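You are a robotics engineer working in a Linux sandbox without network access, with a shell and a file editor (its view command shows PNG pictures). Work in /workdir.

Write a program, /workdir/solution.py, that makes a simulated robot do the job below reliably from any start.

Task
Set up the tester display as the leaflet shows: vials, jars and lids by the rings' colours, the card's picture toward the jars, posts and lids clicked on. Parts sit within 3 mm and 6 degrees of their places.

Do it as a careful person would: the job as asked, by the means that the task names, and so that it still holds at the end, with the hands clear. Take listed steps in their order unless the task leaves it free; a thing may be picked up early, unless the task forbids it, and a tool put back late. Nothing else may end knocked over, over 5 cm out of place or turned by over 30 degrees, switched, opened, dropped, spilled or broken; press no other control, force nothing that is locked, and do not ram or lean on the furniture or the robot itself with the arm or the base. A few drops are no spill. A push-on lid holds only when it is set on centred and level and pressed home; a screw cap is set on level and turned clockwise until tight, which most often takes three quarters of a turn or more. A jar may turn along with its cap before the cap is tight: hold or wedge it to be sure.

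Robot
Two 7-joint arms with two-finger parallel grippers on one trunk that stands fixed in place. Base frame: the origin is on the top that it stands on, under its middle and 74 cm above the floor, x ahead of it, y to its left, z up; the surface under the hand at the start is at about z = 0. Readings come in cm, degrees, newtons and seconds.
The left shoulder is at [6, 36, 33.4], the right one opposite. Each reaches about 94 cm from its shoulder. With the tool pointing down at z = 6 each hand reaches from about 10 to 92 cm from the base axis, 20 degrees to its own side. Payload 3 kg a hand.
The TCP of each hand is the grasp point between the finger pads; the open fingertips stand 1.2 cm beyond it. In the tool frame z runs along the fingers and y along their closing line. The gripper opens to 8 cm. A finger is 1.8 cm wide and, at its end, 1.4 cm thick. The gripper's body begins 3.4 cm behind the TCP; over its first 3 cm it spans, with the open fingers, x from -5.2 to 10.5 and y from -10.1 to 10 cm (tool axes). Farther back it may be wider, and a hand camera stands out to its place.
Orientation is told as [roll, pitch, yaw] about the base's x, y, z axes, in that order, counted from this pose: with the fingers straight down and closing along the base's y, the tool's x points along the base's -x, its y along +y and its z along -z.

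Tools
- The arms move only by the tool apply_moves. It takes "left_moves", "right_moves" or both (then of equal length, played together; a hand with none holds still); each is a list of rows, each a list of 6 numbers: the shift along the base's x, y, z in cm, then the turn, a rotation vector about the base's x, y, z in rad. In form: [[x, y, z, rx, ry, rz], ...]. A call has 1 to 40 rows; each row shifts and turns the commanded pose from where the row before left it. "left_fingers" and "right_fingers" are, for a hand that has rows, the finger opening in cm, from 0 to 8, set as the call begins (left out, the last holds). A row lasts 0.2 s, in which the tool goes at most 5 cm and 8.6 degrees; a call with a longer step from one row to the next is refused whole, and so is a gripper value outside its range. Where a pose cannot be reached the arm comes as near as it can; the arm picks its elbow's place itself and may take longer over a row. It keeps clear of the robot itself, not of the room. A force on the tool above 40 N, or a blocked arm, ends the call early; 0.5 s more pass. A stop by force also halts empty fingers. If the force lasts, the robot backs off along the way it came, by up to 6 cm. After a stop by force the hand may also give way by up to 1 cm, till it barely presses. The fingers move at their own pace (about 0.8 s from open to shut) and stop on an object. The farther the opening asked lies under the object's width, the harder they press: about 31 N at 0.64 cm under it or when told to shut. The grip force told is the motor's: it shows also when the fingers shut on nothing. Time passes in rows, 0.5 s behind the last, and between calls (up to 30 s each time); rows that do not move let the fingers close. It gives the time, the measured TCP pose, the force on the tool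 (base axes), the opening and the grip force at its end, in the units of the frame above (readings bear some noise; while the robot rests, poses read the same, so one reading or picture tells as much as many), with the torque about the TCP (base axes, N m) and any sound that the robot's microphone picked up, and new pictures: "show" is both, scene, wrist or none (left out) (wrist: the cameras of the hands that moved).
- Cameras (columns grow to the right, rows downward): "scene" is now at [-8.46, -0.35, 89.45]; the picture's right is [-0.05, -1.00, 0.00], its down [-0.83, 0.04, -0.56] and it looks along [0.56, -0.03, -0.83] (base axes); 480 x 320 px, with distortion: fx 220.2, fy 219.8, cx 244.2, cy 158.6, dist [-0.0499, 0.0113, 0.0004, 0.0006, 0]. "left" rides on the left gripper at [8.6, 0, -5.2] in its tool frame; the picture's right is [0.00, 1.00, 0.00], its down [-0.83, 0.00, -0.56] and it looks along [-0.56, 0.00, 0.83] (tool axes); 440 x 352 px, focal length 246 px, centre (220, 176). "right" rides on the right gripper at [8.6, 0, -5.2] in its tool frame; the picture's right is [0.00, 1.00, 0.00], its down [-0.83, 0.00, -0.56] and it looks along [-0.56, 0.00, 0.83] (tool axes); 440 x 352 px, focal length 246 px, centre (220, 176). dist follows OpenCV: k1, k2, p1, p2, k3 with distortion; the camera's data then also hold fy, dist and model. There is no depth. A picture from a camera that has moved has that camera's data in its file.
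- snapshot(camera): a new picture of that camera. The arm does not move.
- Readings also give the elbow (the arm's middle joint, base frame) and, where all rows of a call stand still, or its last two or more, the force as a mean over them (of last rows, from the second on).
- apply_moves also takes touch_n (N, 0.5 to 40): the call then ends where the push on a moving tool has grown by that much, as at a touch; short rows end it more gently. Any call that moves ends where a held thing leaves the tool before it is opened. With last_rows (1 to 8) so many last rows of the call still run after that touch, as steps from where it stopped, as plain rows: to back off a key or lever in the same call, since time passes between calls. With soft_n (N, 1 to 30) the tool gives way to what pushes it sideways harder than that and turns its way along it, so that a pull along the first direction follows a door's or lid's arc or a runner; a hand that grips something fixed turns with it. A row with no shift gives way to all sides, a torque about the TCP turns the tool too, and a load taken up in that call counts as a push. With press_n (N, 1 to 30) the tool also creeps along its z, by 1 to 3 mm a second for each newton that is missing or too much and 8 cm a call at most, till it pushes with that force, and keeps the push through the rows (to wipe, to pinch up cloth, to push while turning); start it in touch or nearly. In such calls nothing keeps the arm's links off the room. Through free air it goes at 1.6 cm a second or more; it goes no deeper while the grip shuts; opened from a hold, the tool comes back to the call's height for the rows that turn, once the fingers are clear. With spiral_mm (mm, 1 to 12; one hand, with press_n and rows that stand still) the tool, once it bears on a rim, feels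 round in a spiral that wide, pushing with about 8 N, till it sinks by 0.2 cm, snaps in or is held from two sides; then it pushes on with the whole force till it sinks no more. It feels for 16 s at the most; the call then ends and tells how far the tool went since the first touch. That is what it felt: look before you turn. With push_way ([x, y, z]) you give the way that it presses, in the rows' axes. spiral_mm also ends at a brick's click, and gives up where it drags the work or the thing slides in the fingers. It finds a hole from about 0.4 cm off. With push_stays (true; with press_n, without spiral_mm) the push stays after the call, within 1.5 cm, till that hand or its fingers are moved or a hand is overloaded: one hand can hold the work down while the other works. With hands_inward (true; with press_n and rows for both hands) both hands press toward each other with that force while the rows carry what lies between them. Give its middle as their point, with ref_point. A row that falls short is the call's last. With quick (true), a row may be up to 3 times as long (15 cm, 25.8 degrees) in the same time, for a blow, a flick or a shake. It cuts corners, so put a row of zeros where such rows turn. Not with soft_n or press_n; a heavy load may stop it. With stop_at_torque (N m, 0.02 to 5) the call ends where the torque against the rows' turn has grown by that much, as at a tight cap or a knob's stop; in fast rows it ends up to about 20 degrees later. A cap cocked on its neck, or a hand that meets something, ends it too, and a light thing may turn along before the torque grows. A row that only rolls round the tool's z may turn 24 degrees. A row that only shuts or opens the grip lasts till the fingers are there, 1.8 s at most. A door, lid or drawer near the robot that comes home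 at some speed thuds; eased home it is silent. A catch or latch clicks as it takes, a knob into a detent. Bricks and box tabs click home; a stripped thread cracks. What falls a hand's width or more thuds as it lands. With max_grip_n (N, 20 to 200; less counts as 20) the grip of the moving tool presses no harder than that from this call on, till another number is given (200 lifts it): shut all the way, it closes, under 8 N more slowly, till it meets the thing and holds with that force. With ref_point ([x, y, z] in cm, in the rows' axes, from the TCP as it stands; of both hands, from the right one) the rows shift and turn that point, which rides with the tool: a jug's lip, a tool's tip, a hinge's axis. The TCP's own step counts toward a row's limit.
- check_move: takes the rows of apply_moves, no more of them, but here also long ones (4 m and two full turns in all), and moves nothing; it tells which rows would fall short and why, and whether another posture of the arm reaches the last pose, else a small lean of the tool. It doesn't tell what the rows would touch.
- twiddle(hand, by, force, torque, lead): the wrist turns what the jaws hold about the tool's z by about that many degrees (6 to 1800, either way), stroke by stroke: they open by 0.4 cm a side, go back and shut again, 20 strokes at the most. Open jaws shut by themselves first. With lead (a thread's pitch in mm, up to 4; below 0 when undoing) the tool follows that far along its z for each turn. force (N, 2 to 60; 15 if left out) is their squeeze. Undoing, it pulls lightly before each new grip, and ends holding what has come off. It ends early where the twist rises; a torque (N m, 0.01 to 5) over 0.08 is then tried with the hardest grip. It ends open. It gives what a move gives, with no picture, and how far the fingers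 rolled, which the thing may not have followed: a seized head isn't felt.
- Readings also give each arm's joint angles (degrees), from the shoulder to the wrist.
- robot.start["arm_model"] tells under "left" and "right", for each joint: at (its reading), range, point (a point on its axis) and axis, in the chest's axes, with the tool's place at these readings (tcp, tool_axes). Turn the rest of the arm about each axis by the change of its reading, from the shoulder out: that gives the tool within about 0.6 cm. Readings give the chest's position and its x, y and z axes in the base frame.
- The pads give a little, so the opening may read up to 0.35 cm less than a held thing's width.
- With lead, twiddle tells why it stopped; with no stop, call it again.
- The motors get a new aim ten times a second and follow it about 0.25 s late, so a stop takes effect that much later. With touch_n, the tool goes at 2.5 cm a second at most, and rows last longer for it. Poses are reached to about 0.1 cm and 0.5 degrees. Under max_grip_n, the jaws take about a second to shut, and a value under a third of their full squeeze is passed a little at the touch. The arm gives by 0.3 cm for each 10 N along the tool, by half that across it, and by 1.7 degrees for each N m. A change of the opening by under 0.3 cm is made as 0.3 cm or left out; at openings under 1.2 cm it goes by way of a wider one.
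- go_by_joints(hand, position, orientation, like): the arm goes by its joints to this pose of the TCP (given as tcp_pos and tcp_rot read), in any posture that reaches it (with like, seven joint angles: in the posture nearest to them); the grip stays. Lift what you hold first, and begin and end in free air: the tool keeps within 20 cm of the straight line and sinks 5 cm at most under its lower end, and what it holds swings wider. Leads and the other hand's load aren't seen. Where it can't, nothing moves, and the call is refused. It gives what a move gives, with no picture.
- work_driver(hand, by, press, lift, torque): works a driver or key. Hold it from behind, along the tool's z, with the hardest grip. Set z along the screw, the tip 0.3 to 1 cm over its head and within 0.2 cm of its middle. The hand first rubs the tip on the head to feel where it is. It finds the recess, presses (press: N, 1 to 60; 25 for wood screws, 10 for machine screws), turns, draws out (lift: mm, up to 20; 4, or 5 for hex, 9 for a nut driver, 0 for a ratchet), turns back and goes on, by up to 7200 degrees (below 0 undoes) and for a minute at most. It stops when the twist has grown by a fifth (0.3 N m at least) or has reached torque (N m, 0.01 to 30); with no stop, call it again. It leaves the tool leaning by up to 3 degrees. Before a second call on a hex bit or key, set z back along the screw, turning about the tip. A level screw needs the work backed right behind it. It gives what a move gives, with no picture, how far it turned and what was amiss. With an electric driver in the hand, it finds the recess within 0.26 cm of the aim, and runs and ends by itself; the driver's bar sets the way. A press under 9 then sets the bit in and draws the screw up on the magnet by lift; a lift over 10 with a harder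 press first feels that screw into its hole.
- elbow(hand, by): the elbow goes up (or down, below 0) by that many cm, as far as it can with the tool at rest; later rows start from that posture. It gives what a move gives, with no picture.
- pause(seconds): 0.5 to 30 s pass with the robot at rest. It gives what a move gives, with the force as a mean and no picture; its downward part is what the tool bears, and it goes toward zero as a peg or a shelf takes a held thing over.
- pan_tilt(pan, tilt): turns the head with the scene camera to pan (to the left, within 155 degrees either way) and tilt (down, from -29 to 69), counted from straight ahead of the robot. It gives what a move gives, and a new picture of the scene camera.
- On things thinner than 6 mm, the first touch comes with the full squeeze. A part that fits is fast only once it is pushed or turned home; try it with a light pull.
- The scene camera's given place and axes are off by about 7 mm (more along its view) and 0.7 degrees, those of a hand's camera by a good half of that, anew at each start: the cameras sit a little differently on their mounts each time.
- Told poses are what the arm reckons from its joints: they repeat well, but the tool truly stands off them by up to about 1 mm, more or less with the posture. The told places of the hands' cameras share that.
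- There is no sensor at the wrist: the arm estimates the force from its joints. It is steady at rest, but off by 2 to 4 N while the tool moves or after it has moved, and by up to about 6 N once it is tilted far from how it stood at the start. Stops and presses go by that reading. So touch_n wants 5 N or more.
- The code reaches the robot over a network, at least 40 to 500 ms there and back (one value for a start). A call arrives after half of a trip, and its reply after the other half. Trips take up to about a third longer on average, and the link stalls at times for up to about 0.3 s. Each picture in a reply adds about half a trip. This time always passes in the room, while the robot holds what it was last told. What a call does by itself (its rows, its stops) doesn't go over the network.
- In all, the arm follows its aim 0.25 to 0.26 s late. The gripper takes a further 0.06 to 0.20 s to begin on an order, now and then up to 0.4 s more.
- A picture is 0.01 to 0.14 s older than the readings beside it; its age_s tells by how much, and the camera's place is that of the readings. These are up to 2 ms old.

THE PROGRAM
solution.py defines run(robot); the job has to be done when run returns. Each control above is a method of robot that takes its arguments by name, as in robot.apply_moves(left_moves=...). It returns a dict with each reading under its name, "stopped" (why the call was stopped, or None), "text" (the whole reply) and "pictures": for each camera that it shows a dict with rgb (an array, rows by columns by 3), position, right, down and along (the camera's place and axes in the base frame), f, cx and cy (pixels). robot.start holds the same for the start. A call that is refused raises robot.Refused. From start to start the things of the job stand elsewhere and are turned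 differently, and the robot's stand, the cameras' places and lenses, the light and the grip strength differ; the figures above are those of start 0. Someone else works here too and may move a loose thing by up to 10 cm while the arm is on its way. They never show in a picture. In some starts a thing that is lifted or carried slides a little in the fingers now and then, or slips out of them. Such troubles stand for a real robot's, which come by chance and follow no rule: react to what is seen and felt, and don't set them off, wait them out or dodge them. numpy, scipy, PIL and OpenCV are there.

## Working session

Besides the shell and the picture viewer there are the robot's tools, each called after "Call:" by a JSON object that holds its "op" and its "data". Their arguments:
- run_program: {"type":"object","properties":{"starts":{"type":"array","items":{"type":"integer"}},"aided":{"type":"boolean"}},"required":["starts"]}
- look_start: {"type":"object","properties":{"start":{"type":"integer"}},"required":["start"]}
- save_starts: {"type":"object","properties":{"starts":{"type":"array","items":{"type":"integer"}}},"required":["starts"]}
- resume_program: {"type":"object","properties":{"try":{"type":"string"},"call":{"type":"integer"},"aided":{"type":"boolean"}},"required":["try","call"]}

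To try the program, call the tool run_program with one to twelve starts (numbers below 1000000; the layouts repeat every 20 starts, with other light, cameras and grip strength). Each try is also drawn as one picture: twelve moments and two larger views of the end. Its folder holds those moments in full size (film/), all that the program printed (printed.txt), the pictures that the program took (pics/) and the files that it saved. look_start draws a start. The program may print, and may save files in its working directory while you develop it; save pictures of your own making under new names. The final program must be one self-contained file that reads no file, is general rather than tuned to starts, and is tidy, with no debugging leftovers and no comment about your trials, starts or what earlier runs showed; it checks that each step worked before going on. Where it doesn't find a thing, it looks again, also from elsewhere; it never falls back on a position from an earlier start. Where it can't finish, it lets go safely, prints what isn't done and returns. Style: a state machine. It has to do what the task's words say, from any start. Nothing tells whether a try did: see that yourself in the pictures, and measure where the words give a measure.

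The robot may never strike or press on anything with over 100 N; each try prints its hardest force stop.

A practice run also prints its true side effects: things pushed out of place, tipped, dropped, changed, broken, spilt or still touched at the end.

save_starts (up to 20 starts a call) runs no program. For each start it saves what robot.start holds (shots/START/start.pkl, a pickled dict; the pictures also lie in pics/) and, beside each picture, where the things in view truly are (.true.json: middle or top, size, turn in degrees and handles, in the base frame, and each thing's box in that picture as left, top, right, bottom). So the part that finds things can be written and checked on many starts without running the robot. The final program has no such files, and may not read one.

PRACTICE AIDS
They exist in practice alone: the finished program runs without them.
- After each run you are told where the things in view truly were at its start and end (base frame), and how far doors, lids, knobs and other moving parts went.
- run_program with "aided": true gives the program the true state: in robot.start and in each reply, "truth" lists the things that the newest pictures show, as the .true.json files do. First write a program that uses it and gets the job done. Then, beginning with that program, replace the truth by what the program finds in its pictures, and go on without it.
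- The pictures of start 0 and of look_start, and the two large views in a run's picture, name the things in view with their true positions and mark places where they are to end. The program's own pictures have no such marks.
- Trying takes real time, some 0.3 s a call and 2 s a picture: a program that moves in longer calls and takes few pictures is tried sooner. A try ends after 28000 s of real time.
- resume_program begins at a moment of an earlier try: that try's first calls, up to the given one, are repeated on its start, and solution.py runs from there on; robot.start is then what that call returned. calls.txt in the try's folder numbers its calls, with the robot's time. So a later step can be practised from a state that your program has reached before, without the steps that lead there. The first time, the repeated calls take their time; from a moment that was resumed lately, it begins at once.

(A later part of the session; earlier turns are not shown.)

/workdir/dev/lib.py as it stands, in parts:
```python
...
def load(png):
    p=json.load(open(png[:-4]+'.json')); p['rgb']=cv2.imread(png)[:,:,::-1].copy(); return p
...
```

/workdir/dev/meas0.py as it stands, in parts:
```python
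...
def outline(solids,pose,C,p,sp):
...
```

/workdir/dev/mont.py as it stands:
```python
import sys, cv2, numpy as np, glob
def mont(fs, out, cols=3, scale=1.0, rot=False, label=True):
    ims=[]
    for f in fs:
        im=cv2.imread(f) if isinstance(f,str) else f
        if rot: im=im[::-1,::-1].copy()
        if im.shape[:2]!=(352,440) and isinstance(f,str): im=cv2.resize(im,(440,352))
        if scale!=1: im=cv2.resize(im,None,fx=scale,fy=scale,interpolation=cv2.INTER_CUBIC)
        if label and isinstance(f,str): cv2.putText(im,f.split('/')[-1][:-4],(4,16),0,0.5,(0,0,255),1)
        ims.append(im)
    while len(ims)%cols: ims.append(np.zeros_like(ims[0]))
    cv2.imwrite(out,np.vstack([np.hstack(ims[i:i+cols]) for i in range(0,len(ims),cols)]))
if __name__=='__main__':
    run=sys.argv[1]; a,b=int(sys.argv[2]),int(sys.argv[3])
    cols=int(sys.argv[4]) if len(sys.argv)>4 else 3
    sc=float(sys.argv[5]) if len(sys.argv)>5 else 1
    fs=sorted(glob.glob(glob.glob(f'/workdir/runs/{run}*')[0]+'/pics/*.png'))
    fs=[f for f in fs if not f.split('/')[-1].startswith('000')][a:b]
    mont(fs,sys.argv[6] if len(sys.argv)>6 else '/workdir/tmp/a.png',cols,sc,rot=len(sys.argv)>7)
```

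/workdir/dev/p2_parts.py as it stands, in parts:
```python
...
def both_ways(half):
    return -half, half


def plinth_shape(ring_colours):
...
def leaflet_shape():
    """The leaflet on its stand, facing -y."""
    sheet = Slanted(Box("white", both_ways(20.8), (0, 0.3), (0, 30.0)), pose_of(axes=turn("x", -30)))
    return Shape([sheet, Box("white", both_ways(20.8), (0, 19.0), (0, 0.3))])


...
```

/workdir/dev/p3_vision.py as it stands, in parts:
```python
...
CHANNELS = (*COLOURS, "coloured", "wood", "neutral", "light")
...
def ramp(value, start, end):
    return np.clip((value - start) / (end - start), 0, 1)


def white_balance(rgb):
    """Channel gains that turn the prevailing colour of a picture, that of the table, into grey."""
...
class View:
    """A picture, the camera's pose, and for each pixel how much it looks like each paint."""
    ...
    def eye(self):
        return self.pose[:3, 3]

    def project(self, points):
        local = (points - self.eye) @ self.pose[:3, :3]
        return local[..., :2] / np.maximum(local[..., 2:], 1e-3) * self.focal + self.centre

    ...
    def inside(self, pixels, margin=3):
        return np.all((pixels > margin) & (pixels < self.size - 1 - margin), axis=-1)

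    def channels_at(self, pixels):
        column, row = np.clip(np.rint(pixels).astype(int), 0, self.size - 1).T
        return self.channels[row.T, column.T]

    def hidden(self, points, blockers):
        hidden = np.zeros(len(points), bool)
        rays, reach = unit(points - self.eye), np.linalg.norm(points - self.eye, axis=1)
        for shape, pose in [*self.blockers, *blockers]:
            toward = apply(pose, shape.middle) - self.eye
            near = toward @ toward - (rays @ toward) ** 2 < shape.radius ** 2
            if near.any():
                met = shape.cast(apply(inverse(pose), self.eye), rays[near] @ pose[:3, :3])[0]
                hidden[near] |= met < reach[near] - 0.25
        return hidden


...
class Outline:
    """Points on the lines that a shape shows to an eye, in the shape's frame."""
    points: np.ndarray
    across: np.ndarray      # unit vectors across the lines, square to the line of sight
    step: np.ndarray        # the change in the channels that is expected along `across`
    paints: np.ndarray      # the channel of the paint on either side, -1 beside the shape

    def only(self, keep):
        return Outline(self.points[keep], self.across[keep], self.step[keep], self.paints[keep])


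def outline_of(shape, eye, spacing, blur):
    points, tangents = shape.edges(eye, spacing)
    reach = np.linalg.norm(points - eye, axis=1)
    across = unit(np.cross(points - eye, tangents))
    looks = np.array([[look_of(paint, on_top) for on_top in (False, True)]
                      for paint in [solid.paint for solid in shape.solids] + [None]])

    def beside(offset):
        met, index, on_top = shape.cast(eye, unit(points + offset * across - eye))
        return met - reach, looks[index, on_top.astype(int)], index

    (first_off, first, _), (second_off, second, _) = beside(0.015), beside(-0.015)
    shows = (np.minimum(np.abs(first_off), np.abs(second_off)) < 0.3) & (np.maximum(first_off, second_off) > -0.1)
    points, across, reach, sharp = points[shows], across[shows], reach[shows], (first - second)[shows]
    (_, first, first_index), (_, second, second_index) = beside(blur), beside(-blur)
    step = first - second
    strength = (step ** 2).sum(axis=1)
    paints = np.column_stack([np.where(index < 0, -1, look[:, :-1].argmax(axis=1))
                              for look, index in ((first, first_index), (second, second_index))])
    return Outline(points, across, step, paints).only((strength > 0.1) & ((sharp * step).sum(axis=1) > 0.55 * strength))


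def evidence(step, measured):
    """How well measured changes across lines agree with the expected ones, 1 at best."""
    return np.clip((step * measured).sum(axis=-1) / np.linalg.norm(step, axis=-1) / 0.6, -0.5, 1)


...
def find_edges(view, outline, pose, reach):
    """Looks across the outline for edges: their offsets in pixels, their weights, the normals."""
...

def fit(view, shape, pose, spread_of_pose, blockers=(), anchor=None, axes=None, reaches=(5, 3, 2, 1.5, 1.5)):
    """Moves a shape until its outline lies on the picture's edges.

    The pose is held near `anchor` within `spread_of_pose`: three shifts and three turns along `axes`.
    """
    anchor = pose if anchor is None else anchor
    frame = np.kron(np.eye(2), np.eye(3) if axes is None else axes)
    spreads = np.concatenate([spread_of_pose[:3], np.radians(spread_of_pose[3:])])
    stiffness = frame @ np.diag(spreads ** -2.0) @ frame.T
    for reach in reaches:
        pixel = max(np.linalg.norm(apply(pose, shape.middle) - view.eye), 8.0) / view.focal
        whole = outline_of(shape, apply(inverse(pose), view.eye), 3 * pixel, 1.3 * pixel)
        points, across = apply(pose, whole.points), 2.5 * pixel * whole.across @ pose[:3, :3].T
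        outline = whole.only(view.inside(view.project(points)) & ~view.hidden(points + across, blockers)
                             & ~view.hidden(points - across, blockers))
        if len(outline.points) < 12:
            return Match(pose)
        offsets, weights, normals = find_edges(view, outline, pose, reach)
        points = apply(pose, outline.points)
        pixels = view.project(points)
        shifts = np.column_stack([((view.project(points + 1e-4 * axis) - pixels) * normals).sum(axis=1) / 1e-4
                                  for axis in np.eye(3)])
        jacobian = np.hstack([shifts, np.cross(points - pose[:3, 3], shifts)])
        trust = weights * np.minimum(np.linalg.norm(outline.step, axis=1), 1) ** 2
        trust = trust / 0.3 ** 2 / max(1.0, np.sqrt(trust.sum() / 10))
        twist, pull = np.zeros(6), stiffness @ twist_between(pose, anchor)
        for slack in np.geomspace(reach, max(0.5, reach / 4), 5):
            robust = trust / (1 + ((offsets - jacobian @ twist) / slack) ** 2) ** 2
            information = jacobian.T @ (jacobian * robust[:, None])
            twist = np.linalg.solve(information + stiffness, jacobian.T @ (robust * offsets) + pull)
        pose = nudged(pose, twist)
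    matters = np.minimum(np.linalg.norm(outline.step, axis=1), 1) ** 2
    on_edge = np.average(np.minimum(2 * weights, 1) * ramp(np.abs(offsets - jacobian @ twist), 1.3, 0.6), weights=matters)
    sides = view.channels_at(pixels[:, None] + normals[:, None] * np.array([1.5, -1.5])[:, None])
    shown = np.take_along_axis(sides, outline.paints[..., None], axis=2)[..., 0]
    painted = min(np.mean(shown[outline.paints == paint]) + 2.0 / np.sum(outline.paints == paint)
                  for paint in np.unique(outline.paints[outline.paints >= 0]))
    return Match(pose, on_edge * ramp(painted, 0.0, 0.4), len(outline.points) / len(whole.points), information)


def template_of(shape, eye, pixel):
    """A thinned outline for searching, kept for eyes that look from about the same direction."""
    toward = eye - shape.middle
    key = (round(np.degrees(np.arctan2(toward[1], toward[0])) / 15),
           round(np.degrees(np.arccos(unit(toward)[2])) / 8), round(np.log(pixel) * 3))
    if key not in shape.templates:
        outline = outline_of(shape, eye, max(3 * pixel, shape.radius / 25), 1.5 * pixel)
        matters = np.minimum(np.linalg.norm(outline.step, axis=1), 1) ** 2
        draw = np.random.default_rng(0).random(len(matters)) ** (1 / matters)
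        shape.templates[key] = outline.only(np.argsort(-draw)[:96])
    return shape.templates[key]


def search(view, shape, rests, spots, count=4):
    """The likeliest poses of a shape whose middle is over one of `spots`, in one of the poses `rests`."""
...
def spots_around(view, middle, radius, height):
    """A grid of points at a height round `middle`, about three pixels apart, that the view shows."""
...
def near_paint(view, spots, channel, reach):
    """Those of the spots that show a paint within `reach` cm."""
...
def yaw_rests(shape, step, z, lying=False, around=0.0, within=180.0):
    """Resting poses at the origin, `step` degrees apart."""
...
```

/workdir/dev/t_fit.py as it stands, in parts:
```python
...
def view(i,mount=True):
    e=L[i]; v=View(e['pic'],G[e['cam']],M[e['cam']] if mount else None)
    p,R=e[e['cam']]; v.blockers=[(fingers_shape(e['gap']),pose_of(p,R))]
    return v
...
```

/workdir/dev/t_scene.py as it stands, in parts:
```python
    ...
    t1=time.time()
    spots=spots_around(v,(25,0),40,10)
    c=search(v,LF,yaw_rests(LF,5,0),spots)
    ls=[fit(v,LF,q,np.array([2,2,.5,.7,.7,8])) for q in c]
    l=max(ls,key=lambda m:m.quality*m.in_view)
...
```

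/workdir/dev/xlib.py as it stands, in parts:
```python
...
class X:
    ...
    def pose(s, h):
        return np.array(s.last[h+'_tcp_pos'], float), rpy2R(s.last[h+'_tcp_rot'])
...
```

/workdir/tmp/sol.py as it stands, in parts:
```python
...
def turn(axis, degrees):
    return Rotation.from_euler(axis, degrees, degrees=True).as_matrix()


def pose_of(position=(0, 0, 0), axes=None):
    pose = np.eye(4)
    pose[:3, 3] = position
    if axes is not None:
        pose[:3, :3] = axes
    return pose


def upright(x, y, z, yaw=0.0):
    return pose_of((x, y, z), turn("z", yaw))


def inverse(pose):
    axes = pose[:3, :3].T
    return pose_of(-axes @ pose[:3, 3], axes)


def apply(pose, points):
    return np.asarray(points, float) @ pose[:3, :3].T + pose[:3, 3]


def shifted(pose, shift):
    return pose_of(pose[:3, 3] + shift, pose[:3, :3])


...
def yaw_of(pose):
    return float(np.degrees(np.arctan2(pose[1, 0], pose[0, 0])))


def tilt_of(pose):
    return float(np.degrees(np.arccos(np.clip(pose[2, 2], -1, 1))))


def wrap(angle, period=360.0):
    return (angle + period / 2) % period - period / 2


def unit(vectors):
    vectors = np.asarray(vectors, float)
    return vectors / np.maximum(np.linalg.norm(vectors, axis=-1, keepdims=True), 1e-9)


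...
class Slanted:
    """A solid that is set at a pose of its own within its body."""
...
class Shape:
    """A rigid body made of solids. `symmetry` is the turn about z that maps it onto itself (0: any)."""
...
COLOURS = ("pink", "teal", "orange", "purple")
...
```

View /workdir/tmp/a.png

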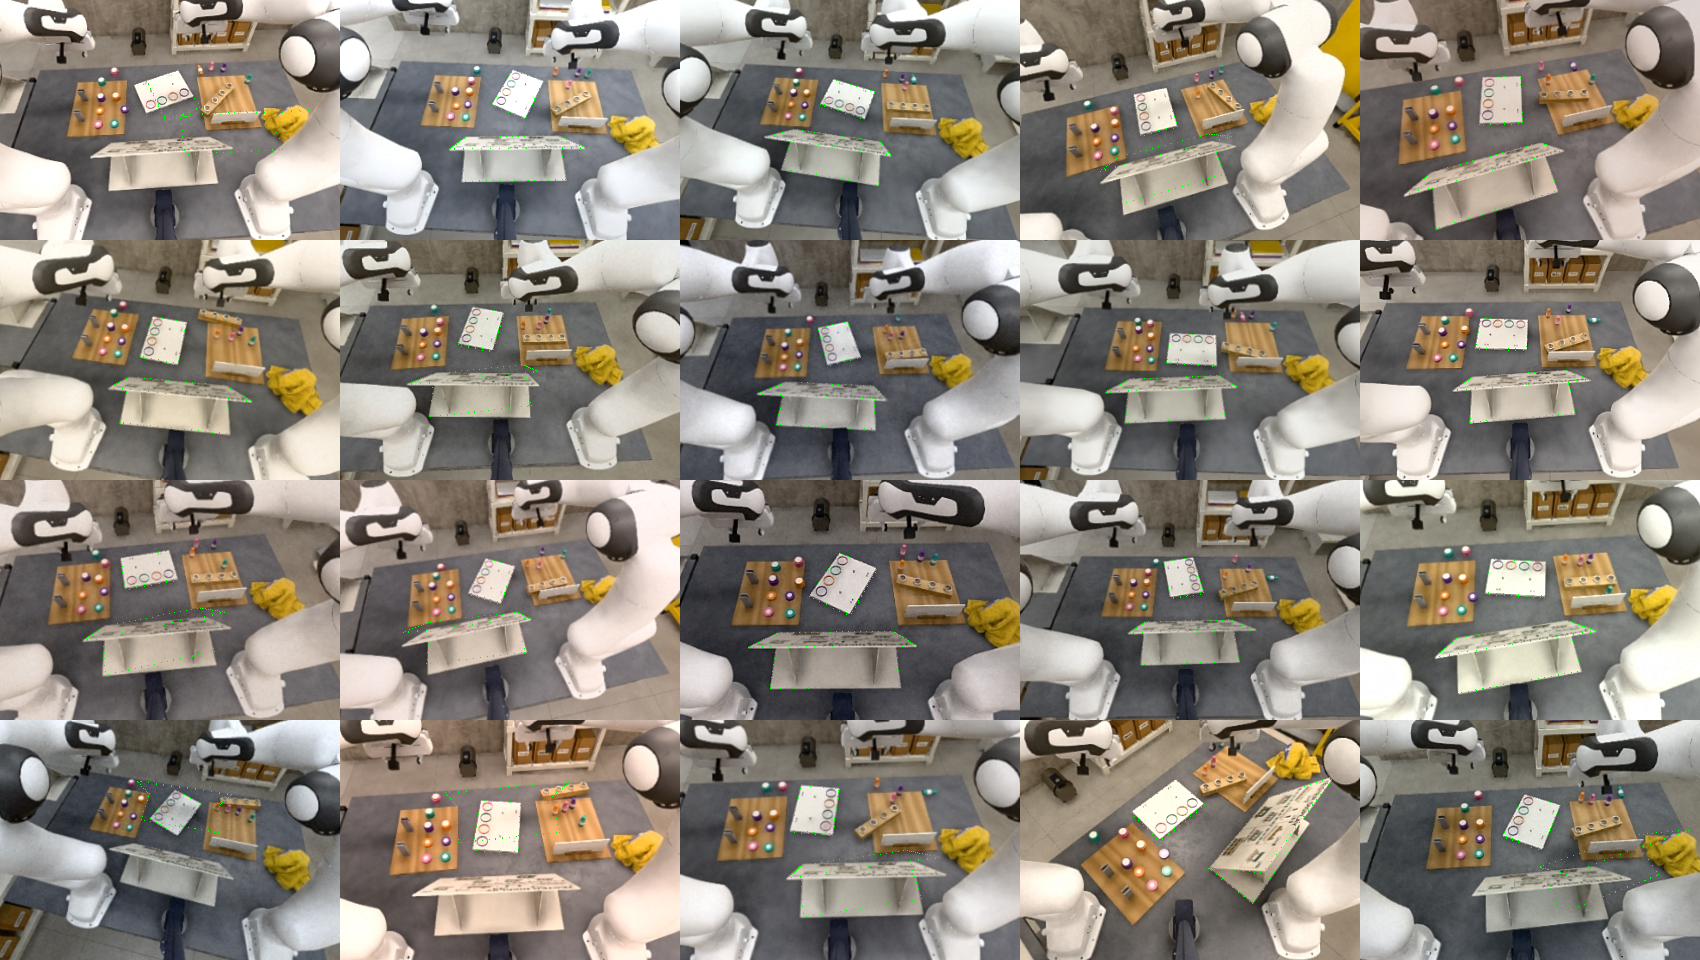

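```bash
cd /workdir; cat >> dev/lib.py <<'E'
def draw_fit(view,shape,pose,sc=4,crop=(600,400),blockers=(),text=None):
    im=cv2.resize((np.sqrt(view.linear)*255).astype(np.uint8)[:,:,::-1],None,fx=sc,fy=sc,interpolation=cv2.INTER_CUBIC)
    pixel=max(np.linalg.norm(apply(pose,shape.middle)-view.eye),8.0)/view.focal
    o=visible_outline(view,shape,pose,blockers)[0]
    uv=(view.project(apply(pose,shape.skin))+.5)*sc-.5
    if len(o.points):
        off,w,n=find_edges(view,o,pose,1.5)
        uv=(view.project(apply(pose,o.points))+.5)*sc-.5
        g=np.minimum(2*w,1)*ramp(np.abs(off),1.3,0.6)
        for u,k,st in zip(np.clip(uv,-9999,9999),g,np.linalg.norm(o.step,axis=1)): cv2.circle(im,tuple(int(round(a)) for a in u),2 if st>.7 and sc>2.5 else 1,(0,int(255*k),int(255*(1-k))),-1)
    if crop:
        m=(uv.min(0)+uv.max(0))/2
        im=cv2.getRectSubPix(im,crop,(float(np.clip(m[0],0,im.shape[1]-1)),float(np.clip(m[1],0,im.shape[0]-1))))
    if text: cv2.putText(im,text,(4,16),0,0.5,(0,0,255),1)
    return im
E
python3 - <<'E'
s=open('dev/p3_vision.py').read()
old=s[s.index('        pixel = max(np.linalg.norm(apply(pose, shape.middle) - view.eye), 8.0) / view.focal\n        whole'):s.index('        if len(outline.points) < 12:')]
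s=s.replace(old,'        outline, in_view = visible_outline(view, shape, pose, blockers)\n')
s=s.replace('def fit(view','''def visible_outline(view, shape, pose, blockers):
    """The part of a shape's outline that the view should show, and its share of the whole."""
    pixel = max(np.linalg.norm(apply(pose, shape.middle) - view.eye), 8.0) / view.focal
    whole = outline_of(shape, apply(inverse(pose), view.eye), 3 * pixel, 1.3 * pixel)
    points, across = apply(pose, whole.points), 2.5 * pixel * whole.across @ pose[:3, :3].T
    shows = view.inside(view.project(points))
    shows &= ~view.hidden(points + across, blockers) & ~view.hidden(points - across, blockers)
    return whole.only(shows), shows.mean() if len(shows) else 0.0


def fit(view''')
s=s.replace('len(outline.points) / len(whole.points), information','in_view, information')
open('dev/p3_vision.py','w').write(s)
E
cat > /tmp/t.py <<'E'
import sys; sys.path.insert(0,'dev')
from lib import *
P=plinth_shape(COLOURS); LF=leaflet_shape()
PB=Shape(P.solids[:1],180)
ims=[]
for s in (0,2):
    p=load(f'shots/{s}/pics/000_scene.png'); v=View(p,white_balance(p['rgb'][100:300,120:360]))
    spots=spots_around(v,(45,0),40,0.7)
    c=search(v,PB,yaw_rests(PB,8,0),spots)
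    for q in c[:3]:
        m=fit(v,PB,q,np.array([2,2,.5,.7,.7,8]))
        ims.append(draw_fit(v,PB,m.pose,text=f'{m.quality:.2f}'))
for s,q in ((0,upright(29,0,0,93)),(15,upright(29,0,0,93)),(19,upright(29,0,0,93))):
    p=load(f'shots/{s}/pics/000_scene.png'); v=View(p,white_balance(p['rgb'][100:300,120:360]))
    m=fit(v,LF,q,np.array([4,4,.5,.7,.7,8]),reaches=(12,8,5,3,2,1.5))
    ims.append(draw_fit(v,LF,m.pose,3,text=f'{m.quality:.2f}'))
mont(ims,'tmp/a.png',3)
E
python3 /tmp/t.py
```

```text
(no output)
```

View /workdir/tmp/a.png

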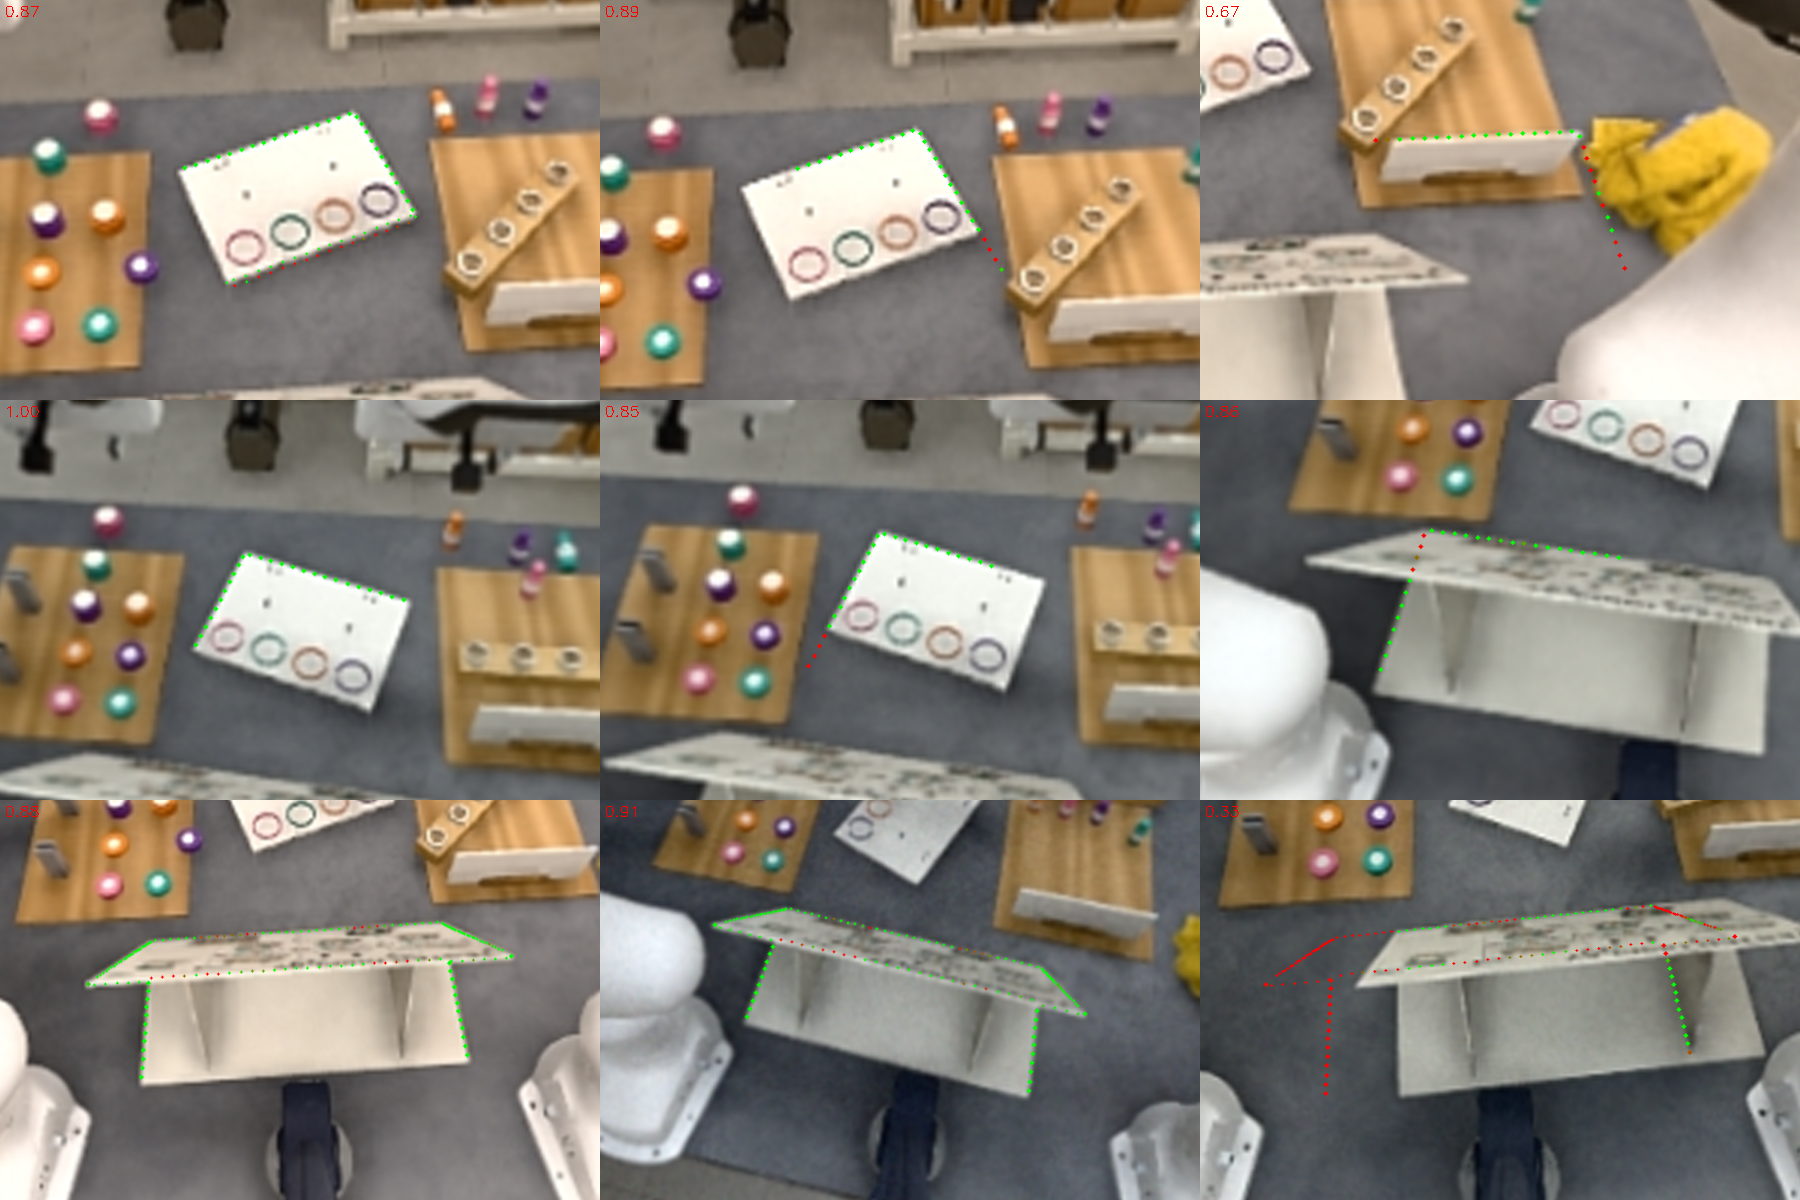

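```bash
cd /workdir; python3 - <<'E'
s=open('dev/p3_vision.py').read()
s=s.replace('> 0.55 * strength))','> 0.5 * strength))')
s=s[:s.index('def template_of')]+'''def template_of(shape, eye, slack):
    """A thinned outline for searching, kept for eyes that look from about the same direction."""
    toward = eye - shape.middle
    key = (round(np.degrees(np.arctan2(toward[1], toward[0])) / 15), round(np.log(slack) * 3),
           round(np.degrees(np.arccos(unit(toward)[2])) / 8), round(np.log(np.linalg.norm(toward)) * 4))
    if key not in shape.templates:
        outline = outline_of(shape, eye, slack, 0.7 * slack)
        matters = np.minimum(np.linalg.norm(outline.step, axis=1), 1) ** 2
        draw = np.random.default_rng(0).random(len(matters)) ** (1 / matters)
        shape.templates[key] = outline.only(np.argsort(-draw)[:96])
    return shape.templates[key]


def grid(middle, radius, step, height):
    line = np.arange(-radius, radius + step / 2, step)
    x, y = np.meshgrid(line, line)
    return np.stack([x + middle[0], y + middle[1], 0 * x + height], axis=-1)[np.hypot(x, y) <= radius + step]


def search(view, shape, rest, middle, radius, paint=None, count=4):
    """The likeliest poses of a shape that rests as in `rest`, turned anyhow, within `radius` of `middle`."""
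    centre = apply(rest, shape.middle)
    rest = shifted(rest, -centre * [1, 1, 0])
    distance = np.linalg.norm(view.eye - [middle[0], middle[1], centre[2]])
    slack = max(2 * distance / view.focal, shape.radius / 12)
    spots = grid(middle, radius, 1.4 * slack, centre[2])
    spots = spots[view.inside(view.project(spots))]
    if paint is not None:
        spots = spots[view.near_paint(spots, paint, shape.half[:2].max() * view.focal / distance)]
    period = shape.symmetry if tilt_of(rest) < 45 else 360
    span = np.linalg.norm(apply(rest, shape.skin)[:, :2], axis=1).max()
    yaws = np.linspace(0, period, max(1, int(np.radians(period) * span / slack / 1.5)), endpoint=False)
    tiles = np.floor(spots[:, :2] / (0.3 * distance))
    found = []
    for tile in np.unique(tiles, axis=0):
        for yaw in yaws:
            origins, turned = spots[(tiles == tile).all(axis=1)] * [1, 1, 0], upright(0, 0, 0, yaw) @ rest
            template = template_of(shape, apply(inverse(turned), view.eye - origins.mean(axis=0)), slack)
            points, across = apply(turned, template.points), slack * template.across @ turned[:3, :3].T
            total = np.zeros(len(origins))
            for stage, keep in ((slice(0, 16), 20 + len(origins) // 8), (slice(16, 48), 10), (slice(48, 96), 2)):
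                ahead, behind = (view.project(origins[:, None] + points[stage] + side * across[stage]) for side in (1, -1))
                agrees = evidence(template.step[stage], view.channels_at(ahead) - view.channels_at(behind))
                total = total + np.where(view.inside(ahead), agrees, 0.15).sum(axis=1)
                best = np.argsort(-total)[:keep]
                origins, total = origins[best], total[best]
            found += [(score / max(len(points), 24), shifted(turned, origin)) for score, origin in zip(total, origins)]
    poses = []
    for _, pose in sorted(found, key=lambda entry: -entry[0]):
        if len(poses) < count and all(separation(shape, pose, other) > 4 * slack for other in poses):
            poses.append(pose)
    return poses


def separation(shape, pose, other):
    """How far a shape moves at most between two poses, turns that map it onto itself aside."""
    spin = yaw_of(inverse(pose) @ other)
    spin -= wrap(spin, shape.symmetry) if shape.symmetry else 0
    return np.linalg.norm(apply(pose @ upright(0, 0, 0, spin), shape.skin) - apply(other, shape.skin), axis=1).max()
'''
s=s.replace('''    def hidden(self''','''    def near_paint(self, points, paint, pixels):
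        size = 2 * int(pixels) + 1
        mask = cv2.dilate((self.channels[..., CHANNELS.index(paint)] > 0.5).astype(np.uint8), np.ones((size, size)))
        column, row = np.rint(self.project(points)).astype(int).T
        return mask[row, column] > 0

    def hidden(self''')
open('dev/p3_vision.py','w').write(s)
s=open('dev/t_scene.py').read()
s=s.replace("    spots=spots_around(v,(45,0),40,0.7)\n    c=search(v,PB,yaw_rests(PB,8,0),spots)","    c=search(v,PB,np.eye(4),(45,0),40)")
s=s.replace("    spots=spots_around(v,(25,0),40,10)\n    c=search(v,LF,yaw_rests(LF,5,0),spots)","    c=search(v,LF,np.eye(4),(25,0),40)")
s=s.replace("fit(v,LF,q,np.array([2,2,.5,.7,.7,8]))","fit(v,LF,q,np.array([3,3,.5,.7,.7,8]),reaches=(9,6,4,3,2,1.5))")
open('dev/t_scene.py','w').write(s)
E
python3 dev/t_scene.py
```

```text
0 pl [ 0.22 -0.66] 0.3 [0.9  0.9  0.55 0.45] 0.3 lf [29.3  -0.73  0.94] 91 [0.9  0.19 0.61 0.26] 0.6
1 pl [-1.02  0.16] -0.6 [1.   0.59 1.   0.53] 0.3 lf [28.65 -1.63  0.4 ] 94 [0.61 0.86 0.19 0.25] 0.4
2 pl [-0.4  -1.17] -0.2 [1.   1.   0.55 0.53] 0.3 lf [28.58  6.39  1.33] 85 [0.64 0.9  0.44 0.23] 0.4
3 pl [-1.49 -0.84] -0.4 [0.92 0.59 0.37 0.92] 0.3 lf [28.2  -6.79  0.25] 87 [0.91 0.6  0.22 0.27] 0.4
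4 pl [-0.87  0.8 ] -0.6 [0.91 0.56 0.52 0.42] 0.3 lf [28.    3.88  0.24] 94 [0.9  0.59 0.18 0.18] 0.4
5 pl [-0.86 -0.99] -0.0 [0.92 0.55 0.92 0.54] 0.3 lf [27.44  0.82  1.07] 93 [0.95 0.38 0.51 0.58] 0.4
6 pl [-0.5   0.86] 0.0 [1.   0.54 0.58 0.49] 0.3 lf [29.15  8.68  0.05] 88 [0.91 0.45 0.26 0.31] 0.4
7 pl [-0.36  0.65] 0.2 [1.   0.56 1.   1.  ] 0.3 lf [27.96  5.23  0.91] 85 [0.91 0.59 0.22 0.42] 0.4
8 pl [-0.85 -0.68] 0.1 [1.   0.68 0.54 1.  ] 0.3 lf [27.87  5.61  0.95] 94 [0.53 0.92 0.21 0.29] 0.4
9 pl [0.38 0.73] -0.1 [0.89 0.54 0.52 0.61] 0.3 lf [29.7   0.75  1.28] 93 [0.89 0.3  0.47 0.44] 0.4
10 pl [0.16 0.63] -0.0 [0.89 0.89 0.51 0.49] 0.3 lf [28.68 -2.54  1.12] 88 [0.92 0.18 0.39 0.42] 0.4
11 pl [ 0.34 -0.04] -0.6 [1.   0.52 0.51 1.  ] 0.3 lf [30.81  5.79  0.83] 91 [0.89 0.34 0.38 0.46] 0.4
12 pl [ 0.62 -0.26] -0.1 [0.91 0.55 0.92 0.47] 0.3 lf [30.43  2.08 -0.58] 89 [0.95 0.44 0.25 0.29] 0.4
13 pl [-1.57 -0.94] -0.1 [1.   0.57 1.   0.52] 0.3 lf [28.77 -2.35  0.58] 91 [0.65 0.89 0.46 0.3 ] 0.4
14 pl [ 0.04 -0.43] -0.5 [0.9  0.47 0.54 0.53] 0.3 lf [28.49  0.51  0.28] 95 [0.93 0.59 0.34 0.21] 0.4
15 pl [ 0.57 -0.41] 0.1 [1.   1.   1.   0.51] 0.3 lf [29.22  4.38  1.62] 88 [0.24 0.91 0.3  0.36] 0.4
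16 pl [-0.38 -0.84] -0.8 [0.92 0.56 0.39 0.59] 0.3 lf [30.21 -3.36  0.71] 81 [0.36 0.15 0.28 0.14] 0.4
17 pl [ 1.66 -0.48] -1.1 [0.91 0.91 0.52 0.35] 0.3 lf [29.95 -8.32  0.99] 88 [0.39 0.59 0.86 0.31] 0.4
18 pl [-0.15  0.12] 0.9 [0.9  0.9  0.38 0.53] 0.3 lf [ 36.39 -23.3   -0.42] 138 [0.46 0.33 0.28 0.79] 0.4
19 pl [-1.29 -0.43] 0.5 [0.92 0.54 0.92 0.37] 0.3 lf [27.21 -8.59  1.46] 93 [0.87 0.62 0.19 0.39] 0.4
```

```bash
cd /workdir; cat > /tmp/t.py <<'E'
import sys; sys.path.insert(0,'dev')
from lib import *
LF=leaflet_shape()
ims=[]
for s in (16,11,18):
    p=load(f'shots/{s}/pics/000_scene.png'); g=white_balance(p['rgb'][100:300,120:360]); v=View(p,g); print(g)
    c=search(v,LF,np.eye(4),(25,0),40)
    m=fit(v,LF,c[0],np.array([3,3,.5,.7,.7,8]),reaches=(9,6,4,3,2,1.5))
    ims.append(draw_fit(v,LF,m.pose,3,text=f'{m.quality:.2f}'))
    ch=v.channels
    for a in (np.dstack([ch[...,6],ch[...,5],ch[...,4]])*255, np.clip(p['rgb']*g,0,255)[...,::-1]):
        ims.append(cv2.resize(a.astype(np.uint8)[80:280,100:400],None,fx=2,fy=2))
mont(ims,'tmp/a.png',3)
E
python3 /tmp/t.py
```

```text
[1.   1.11 1.14]
[1.   1.07 1.07]
[1.   1.07 1.18]
```

View /workdir/tmp/a.png

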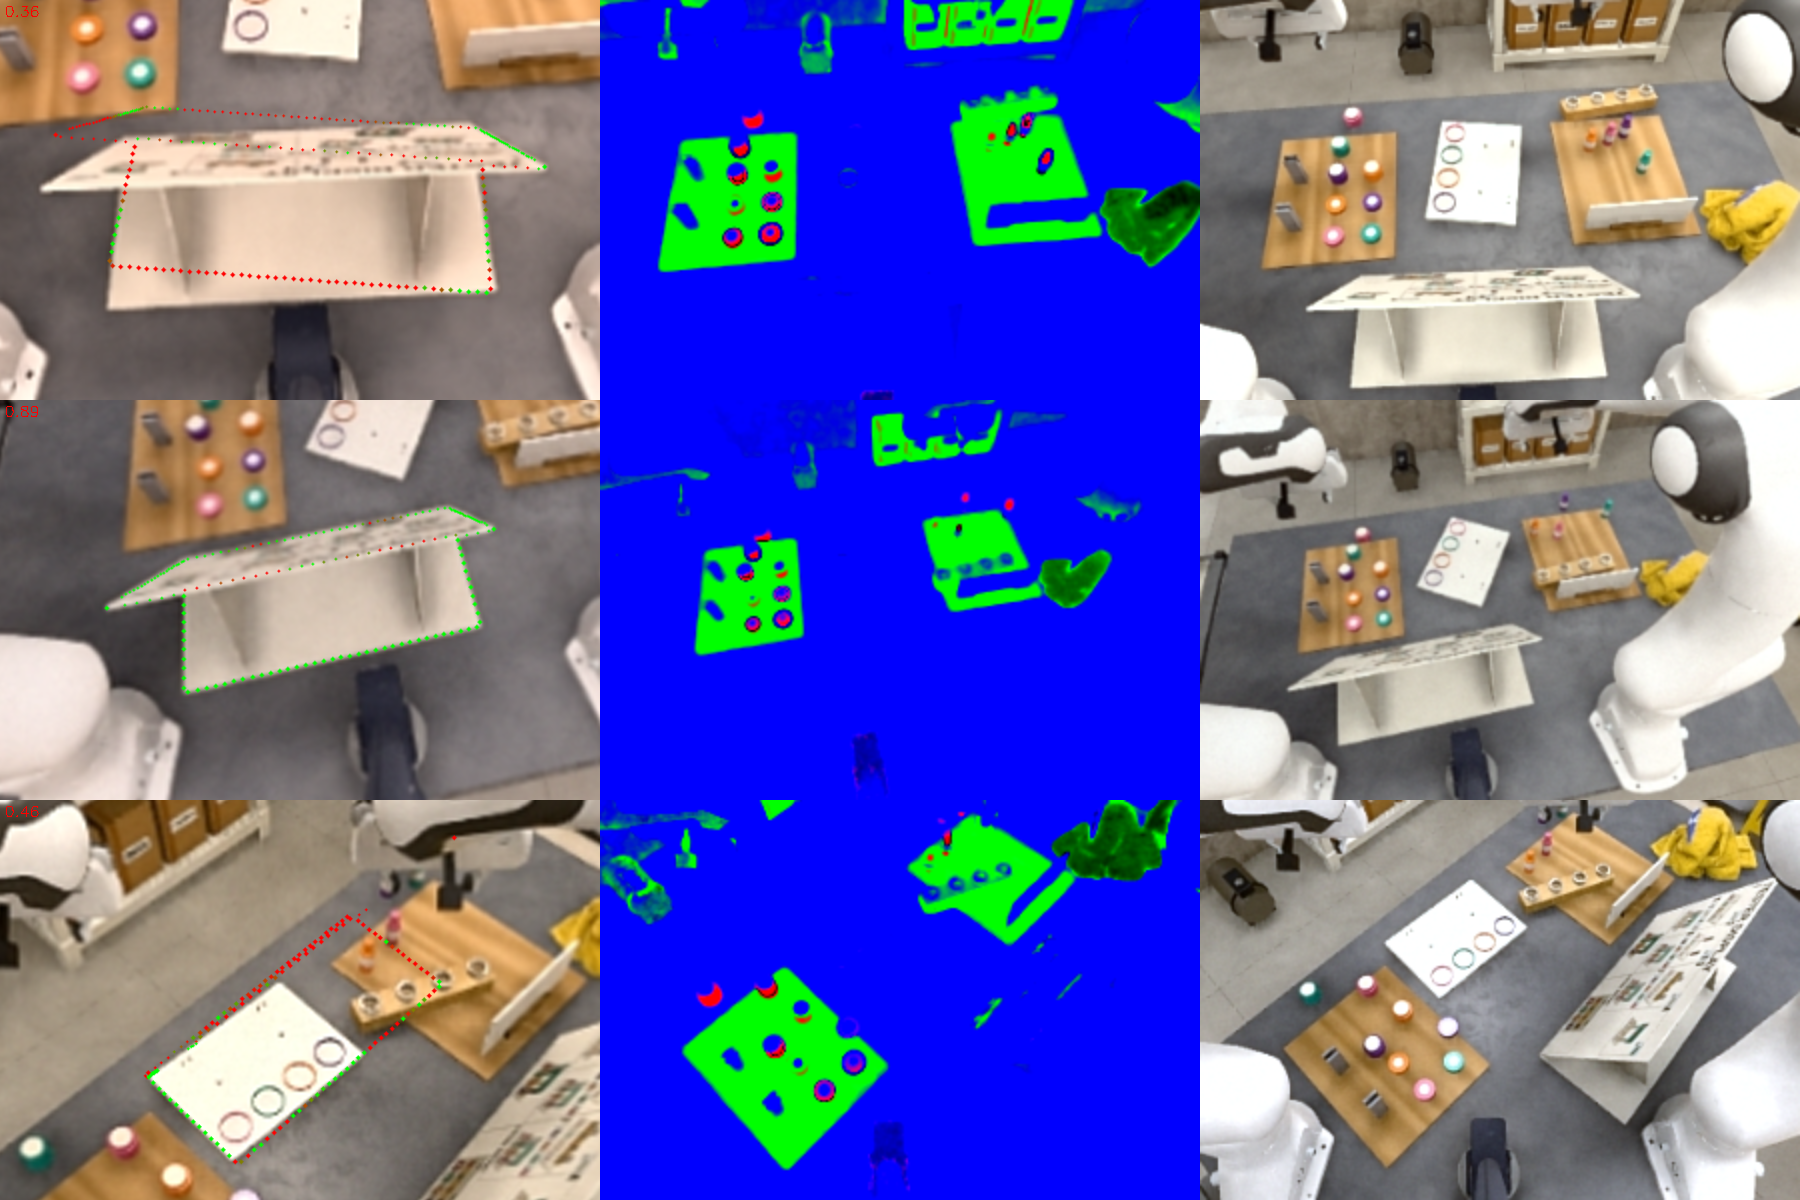

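```bash
cd /workdir; python3 - <<'E'
s=open('dev/p3_vision.py').read()
s=s.replace('''    paints: np.ndarray      # the channel of the paint on either side, -1 beside the shape

    def only(self, keep):
        return Outline(self.points[keep], self.across[keep], self.step[keep], self.paints[keep])''','''    paints: np.ndarray      # the channel of the paint on either side, -1 beside the shape
    matters: np.ndarray     # less than 1 for faint or foreshortened lines

    def only(self, keep):
        return Outline(*(values[keep] for values in vars(self).values()))''')
s=s.replace('''    reach = np.linalg.norm(points - eye, axis=1)
    across = unit(np.cross(points - eye, tangents))
''','''    reach = np.linalg.norm(points - eye, axis=1)
    across = np.cross(unit(points - eye), tangents)
    across, length = unit(across), np.linalg.norm(across, axis=1)
''')
s=s.replace('''    return Outline(points, across, step, paints).only((strength > 0.1) & ((sharp * step).sum(axis=1) > 0.5 * strength))''','''    outline = Outline(points, across, step, paints, np.minimum(strength, 1) * length[shows])
    return outline.only((outline.matters > 0.05) & ((sharp * step).sum(axis=1) > 0.5 * strength))''')
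s=s.replace("        trust = weights * np.minimum(np.linalg.norm(outline.step, axis=1), 1) ** 2\n","        trust = weights * outline.matters\n")
s=s.replace("    matters = np.minimum(np.linalg.norm(outline.step, axis=1), 1) ** 2\n    on_edge","    on_edge").replace("weights=matters)","weights=outline.matters)")
s=s.replace('''        matters = np.minimum(np.linalg.norm(outline.step, axis=1), 1) ** 2
        draw = np.random.default_rng(0).random(len(matters)) ** (1 / matters)''','''        draw = np.random.default_rng(0).random(len(outline.matters)) ** (1 / outline.matters)''')
s=s.replace("span / slack / 1.5)","span / slack / 1.2)").replace("shape.radius / 12)","shape.radius / 14)")
open('dev/p3_vision.py','w').write(s)
E
python3 dev/t_scene.py
```

```text
0 pl [ 0.23 -0.66] 0.3 [0.89 0.43 0.44 0.54] 0.5 lf [29.31 -0.73  0.77] 91 [0.9  0.64 0.3  0.5 ] 0.8
1 pl [-1.01  0.16] -0.5 [1.   0.59 0.62 0.54] 0.5 lf [28.67 -1.66  0.18] 93 [0.82 0.65 0.28 0.53] 0.6
2 pl [-0.39 -1.17] -0.2 [1.   0.55 1.   0.59] 0.5 lf [28.6   6.42  1.14] 85 [0.66 0.87 0.31 0.26] 0.6
3 pl [-1.5  -0.83] -0.3 [0.91 0.59 0.37 0.91] 0.5 lf [28.23 -6.8   0.03] 87 [0.87 0.6  0.47 0.44] 0.6
4 pl [-0.88  0.8 ] -0.6 [0.91 0.41 0.57 0.52] 0.5 lf [28.05  3.94 -0.09] 94 [0.87 0.35 0.61 0.45] 0.6
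5 pl [-0.87 -0.99] -0.1 [0.92 0.53 0.65 0.55] 0.4 lf [27.44  0.81  0.9 ] 93 [0.93 0.54 0.25 0.61] 0.6
6 pl [-0.5   0.86] -0.0 [1.   0.58 0.49 0.55] 0.4 lf [29.19  8.74 -0.26] 88 [0.32 0.89 0.34 0.25] 0.6
7 pl [-0.39  0.65] 0.2 [1.   0.56 0.5  1.  ] 0.5 lf [27.98  5.26  0.71] 85 [0.88 0.62 0.32 0.46] 0.6
8 pl [-0.87 -0.68] 0.1 [1.   0.7  0.55 0.53] 0.4 lf [27.88  5.63  0.76] 94 [0.89 0.64 0.24 0.52] 0.6
9 pl [0.42 0.73] 0.0 [0.88 0.53 0.55 0.88] 0.4 lf [29.72  0.75  1.07] 93 [0.85 0.68 0.53 0.31] 0.6
10 pl [0.13 0.63] -0.1 [0.88 0.51 0.48 0.54] 0.4 lf [28.68 -2.53  0.96] 88 [0.91 0.91 0.4  0.28] 0.6
11 pl [ 0.35 -0.05] -0.6 [1.   0.52 0.51 0.48] 0.4 lf [30.83  5.81  0.64] 91 [0.87 0.3  0.47 0.3 ] 0.6
12 pl [ 0.6  -0.26] -0.1 [0.91 0.56 0.48 0.44] 0.4 lf [30.45  2.1  -0.72] 89 [0.95 0.24 0.35 0.24] 0.6
13 pl [-1.58 -0.94] -0.1 [1.   0.58 0.53 0.52] 0.4 lf [28.79 -2.37  0.28] 91 [0.66 0.85 0.54 0.25] 0.6
14 pl [ 0.01 -0.43] -0.5 [0.89 0.49 0.55 0.59] 0.4 lf [28.51  0.52  0.06] 95 [0.91 0.62 0.38 0.49] 0.6
15 pl [ 0.58 -0.4 ] 0.1 [1.   0.47 1.   0.5 ] 0.4 lf [10.61  4.72 -0.04] -92 [0.45 0.52 0.64 0.37] 0.6
16 pl [-0.36 -0.84] -0.8 [0.91 0.38 0.57 0.59] 0.5 lf [28.32 -1.7   1.05] 87 [0.37 0.86 0.32 0.64] 0.6
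17 pl [ 1.64 -0.48] -1.1 [0.9  0.52 0.92 0.36] 0.5 lf [29.97 -8.36  0.73] 88 [0.6  0.34 0.42 0.82] 0.6
18 pl [-0.15  0.12] 0.8 [0.9  0.9  0.53 0.34] 0.5 lf [ 23.81 -37.57  -0.4 ] -42 [0.52 0.42 0.23 0.76] 0.6
19 pl [-1.31 -0.42] 0.5 [0.91 0.56 0.56 0.5 ] 0.5 lf [27.22 -8.62  1.3 ] 93 [0.85 0.65 0.31 0.36] 0.7
```

```bash
cd /workdir; python3 - <<'E'
s=open('dev/p2_parts.py').read()
s=s.replace('''Slanted(Box("white", both_ways(20.8), (0, 0.3), (0, 30.0)), pose_of(axes=turn("x", -30)))''','''Slanted(Box("white", both_ways(20.8), (0, 30.0), (-0.2, 0)), pose_of(axes=turn("x", 60)))''')
s=s.replace('''(0, 19.0), (0, 0.3))''','''(0, 19.0), (0, 0.2))''')
open('dev/p2_parts.py','w').write(s)
E
python3 dev/t_scene.py | cut -d'l' -f3-
```

```text
f [29.34 -0.72  1.21] 91 [0.94 0.42 0.94 0.26] 0.8
f [28.68 -1.65  0.63] 93 [0.94 0.43 0.28 0.39] 0.6
f [28.65  6.38  1.55] 85 [0.94 0.5  0.41 0.25] 0.6
f [28.25 -6.81  0.43] 87 [0.95 0.49 0.62 0.46] 0.6
f [28.06  3.95  0.36] 93 [0.95 0.43 0.5  0.45] 0.6
f [27.48  0.79  1.39] 93 [0.93 0.51 0.41 0.52] 0.6
f [29.17  8.71  0.38] 88 [0.96 0.96 0.45 0.49] 0.6
f [28.    5.24  1.13] 85 [0.93 0.43 0.93 0.51] 0.6
f [27.91  5.59  1.22] 94 [0.96 0.26 0.46 0.24] 0.6
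f [29.76  0.75  1.58] 93 [0.94 0.61 0.51 0.94] 0.6
f [28.72 -2.52  1.58] 88 [0.94 0.94 0.26 0.57] 0.6
f [30.84  5.81  1.11] 91 [0.96 0.96 0.42 0.31] 0.6
f [30.47  2.1  -0.41] 89 [0.94 0.47 0.44 0.27] 0.6
f [28.79 -2.34  0.91] 91 [0.92 0.47 0.61 0.23] 0.6
f [28.53  0.54  0.5 ] 95 [0.93 0.41 0.36 0.16] 0.6
f [29.28  4.37  1.95] 88 [0.93 0.52 0.93 0.46] 0.6
f [28.34 -1.7   1.54] 87 [0.93 0.33 0.51 0.53] 0.6
f [29.98 -8.33  1.42] 88 [0.92 0.31 0.5  0.31] 0.6
f [ 36.37 -23.3   -0.16] 138 [0.98 0.82 0.37 0.43] 0.6
f [27.24 -8.6   1.71] 93 [0.94 0.45 0.39 0.21] 0.6
```

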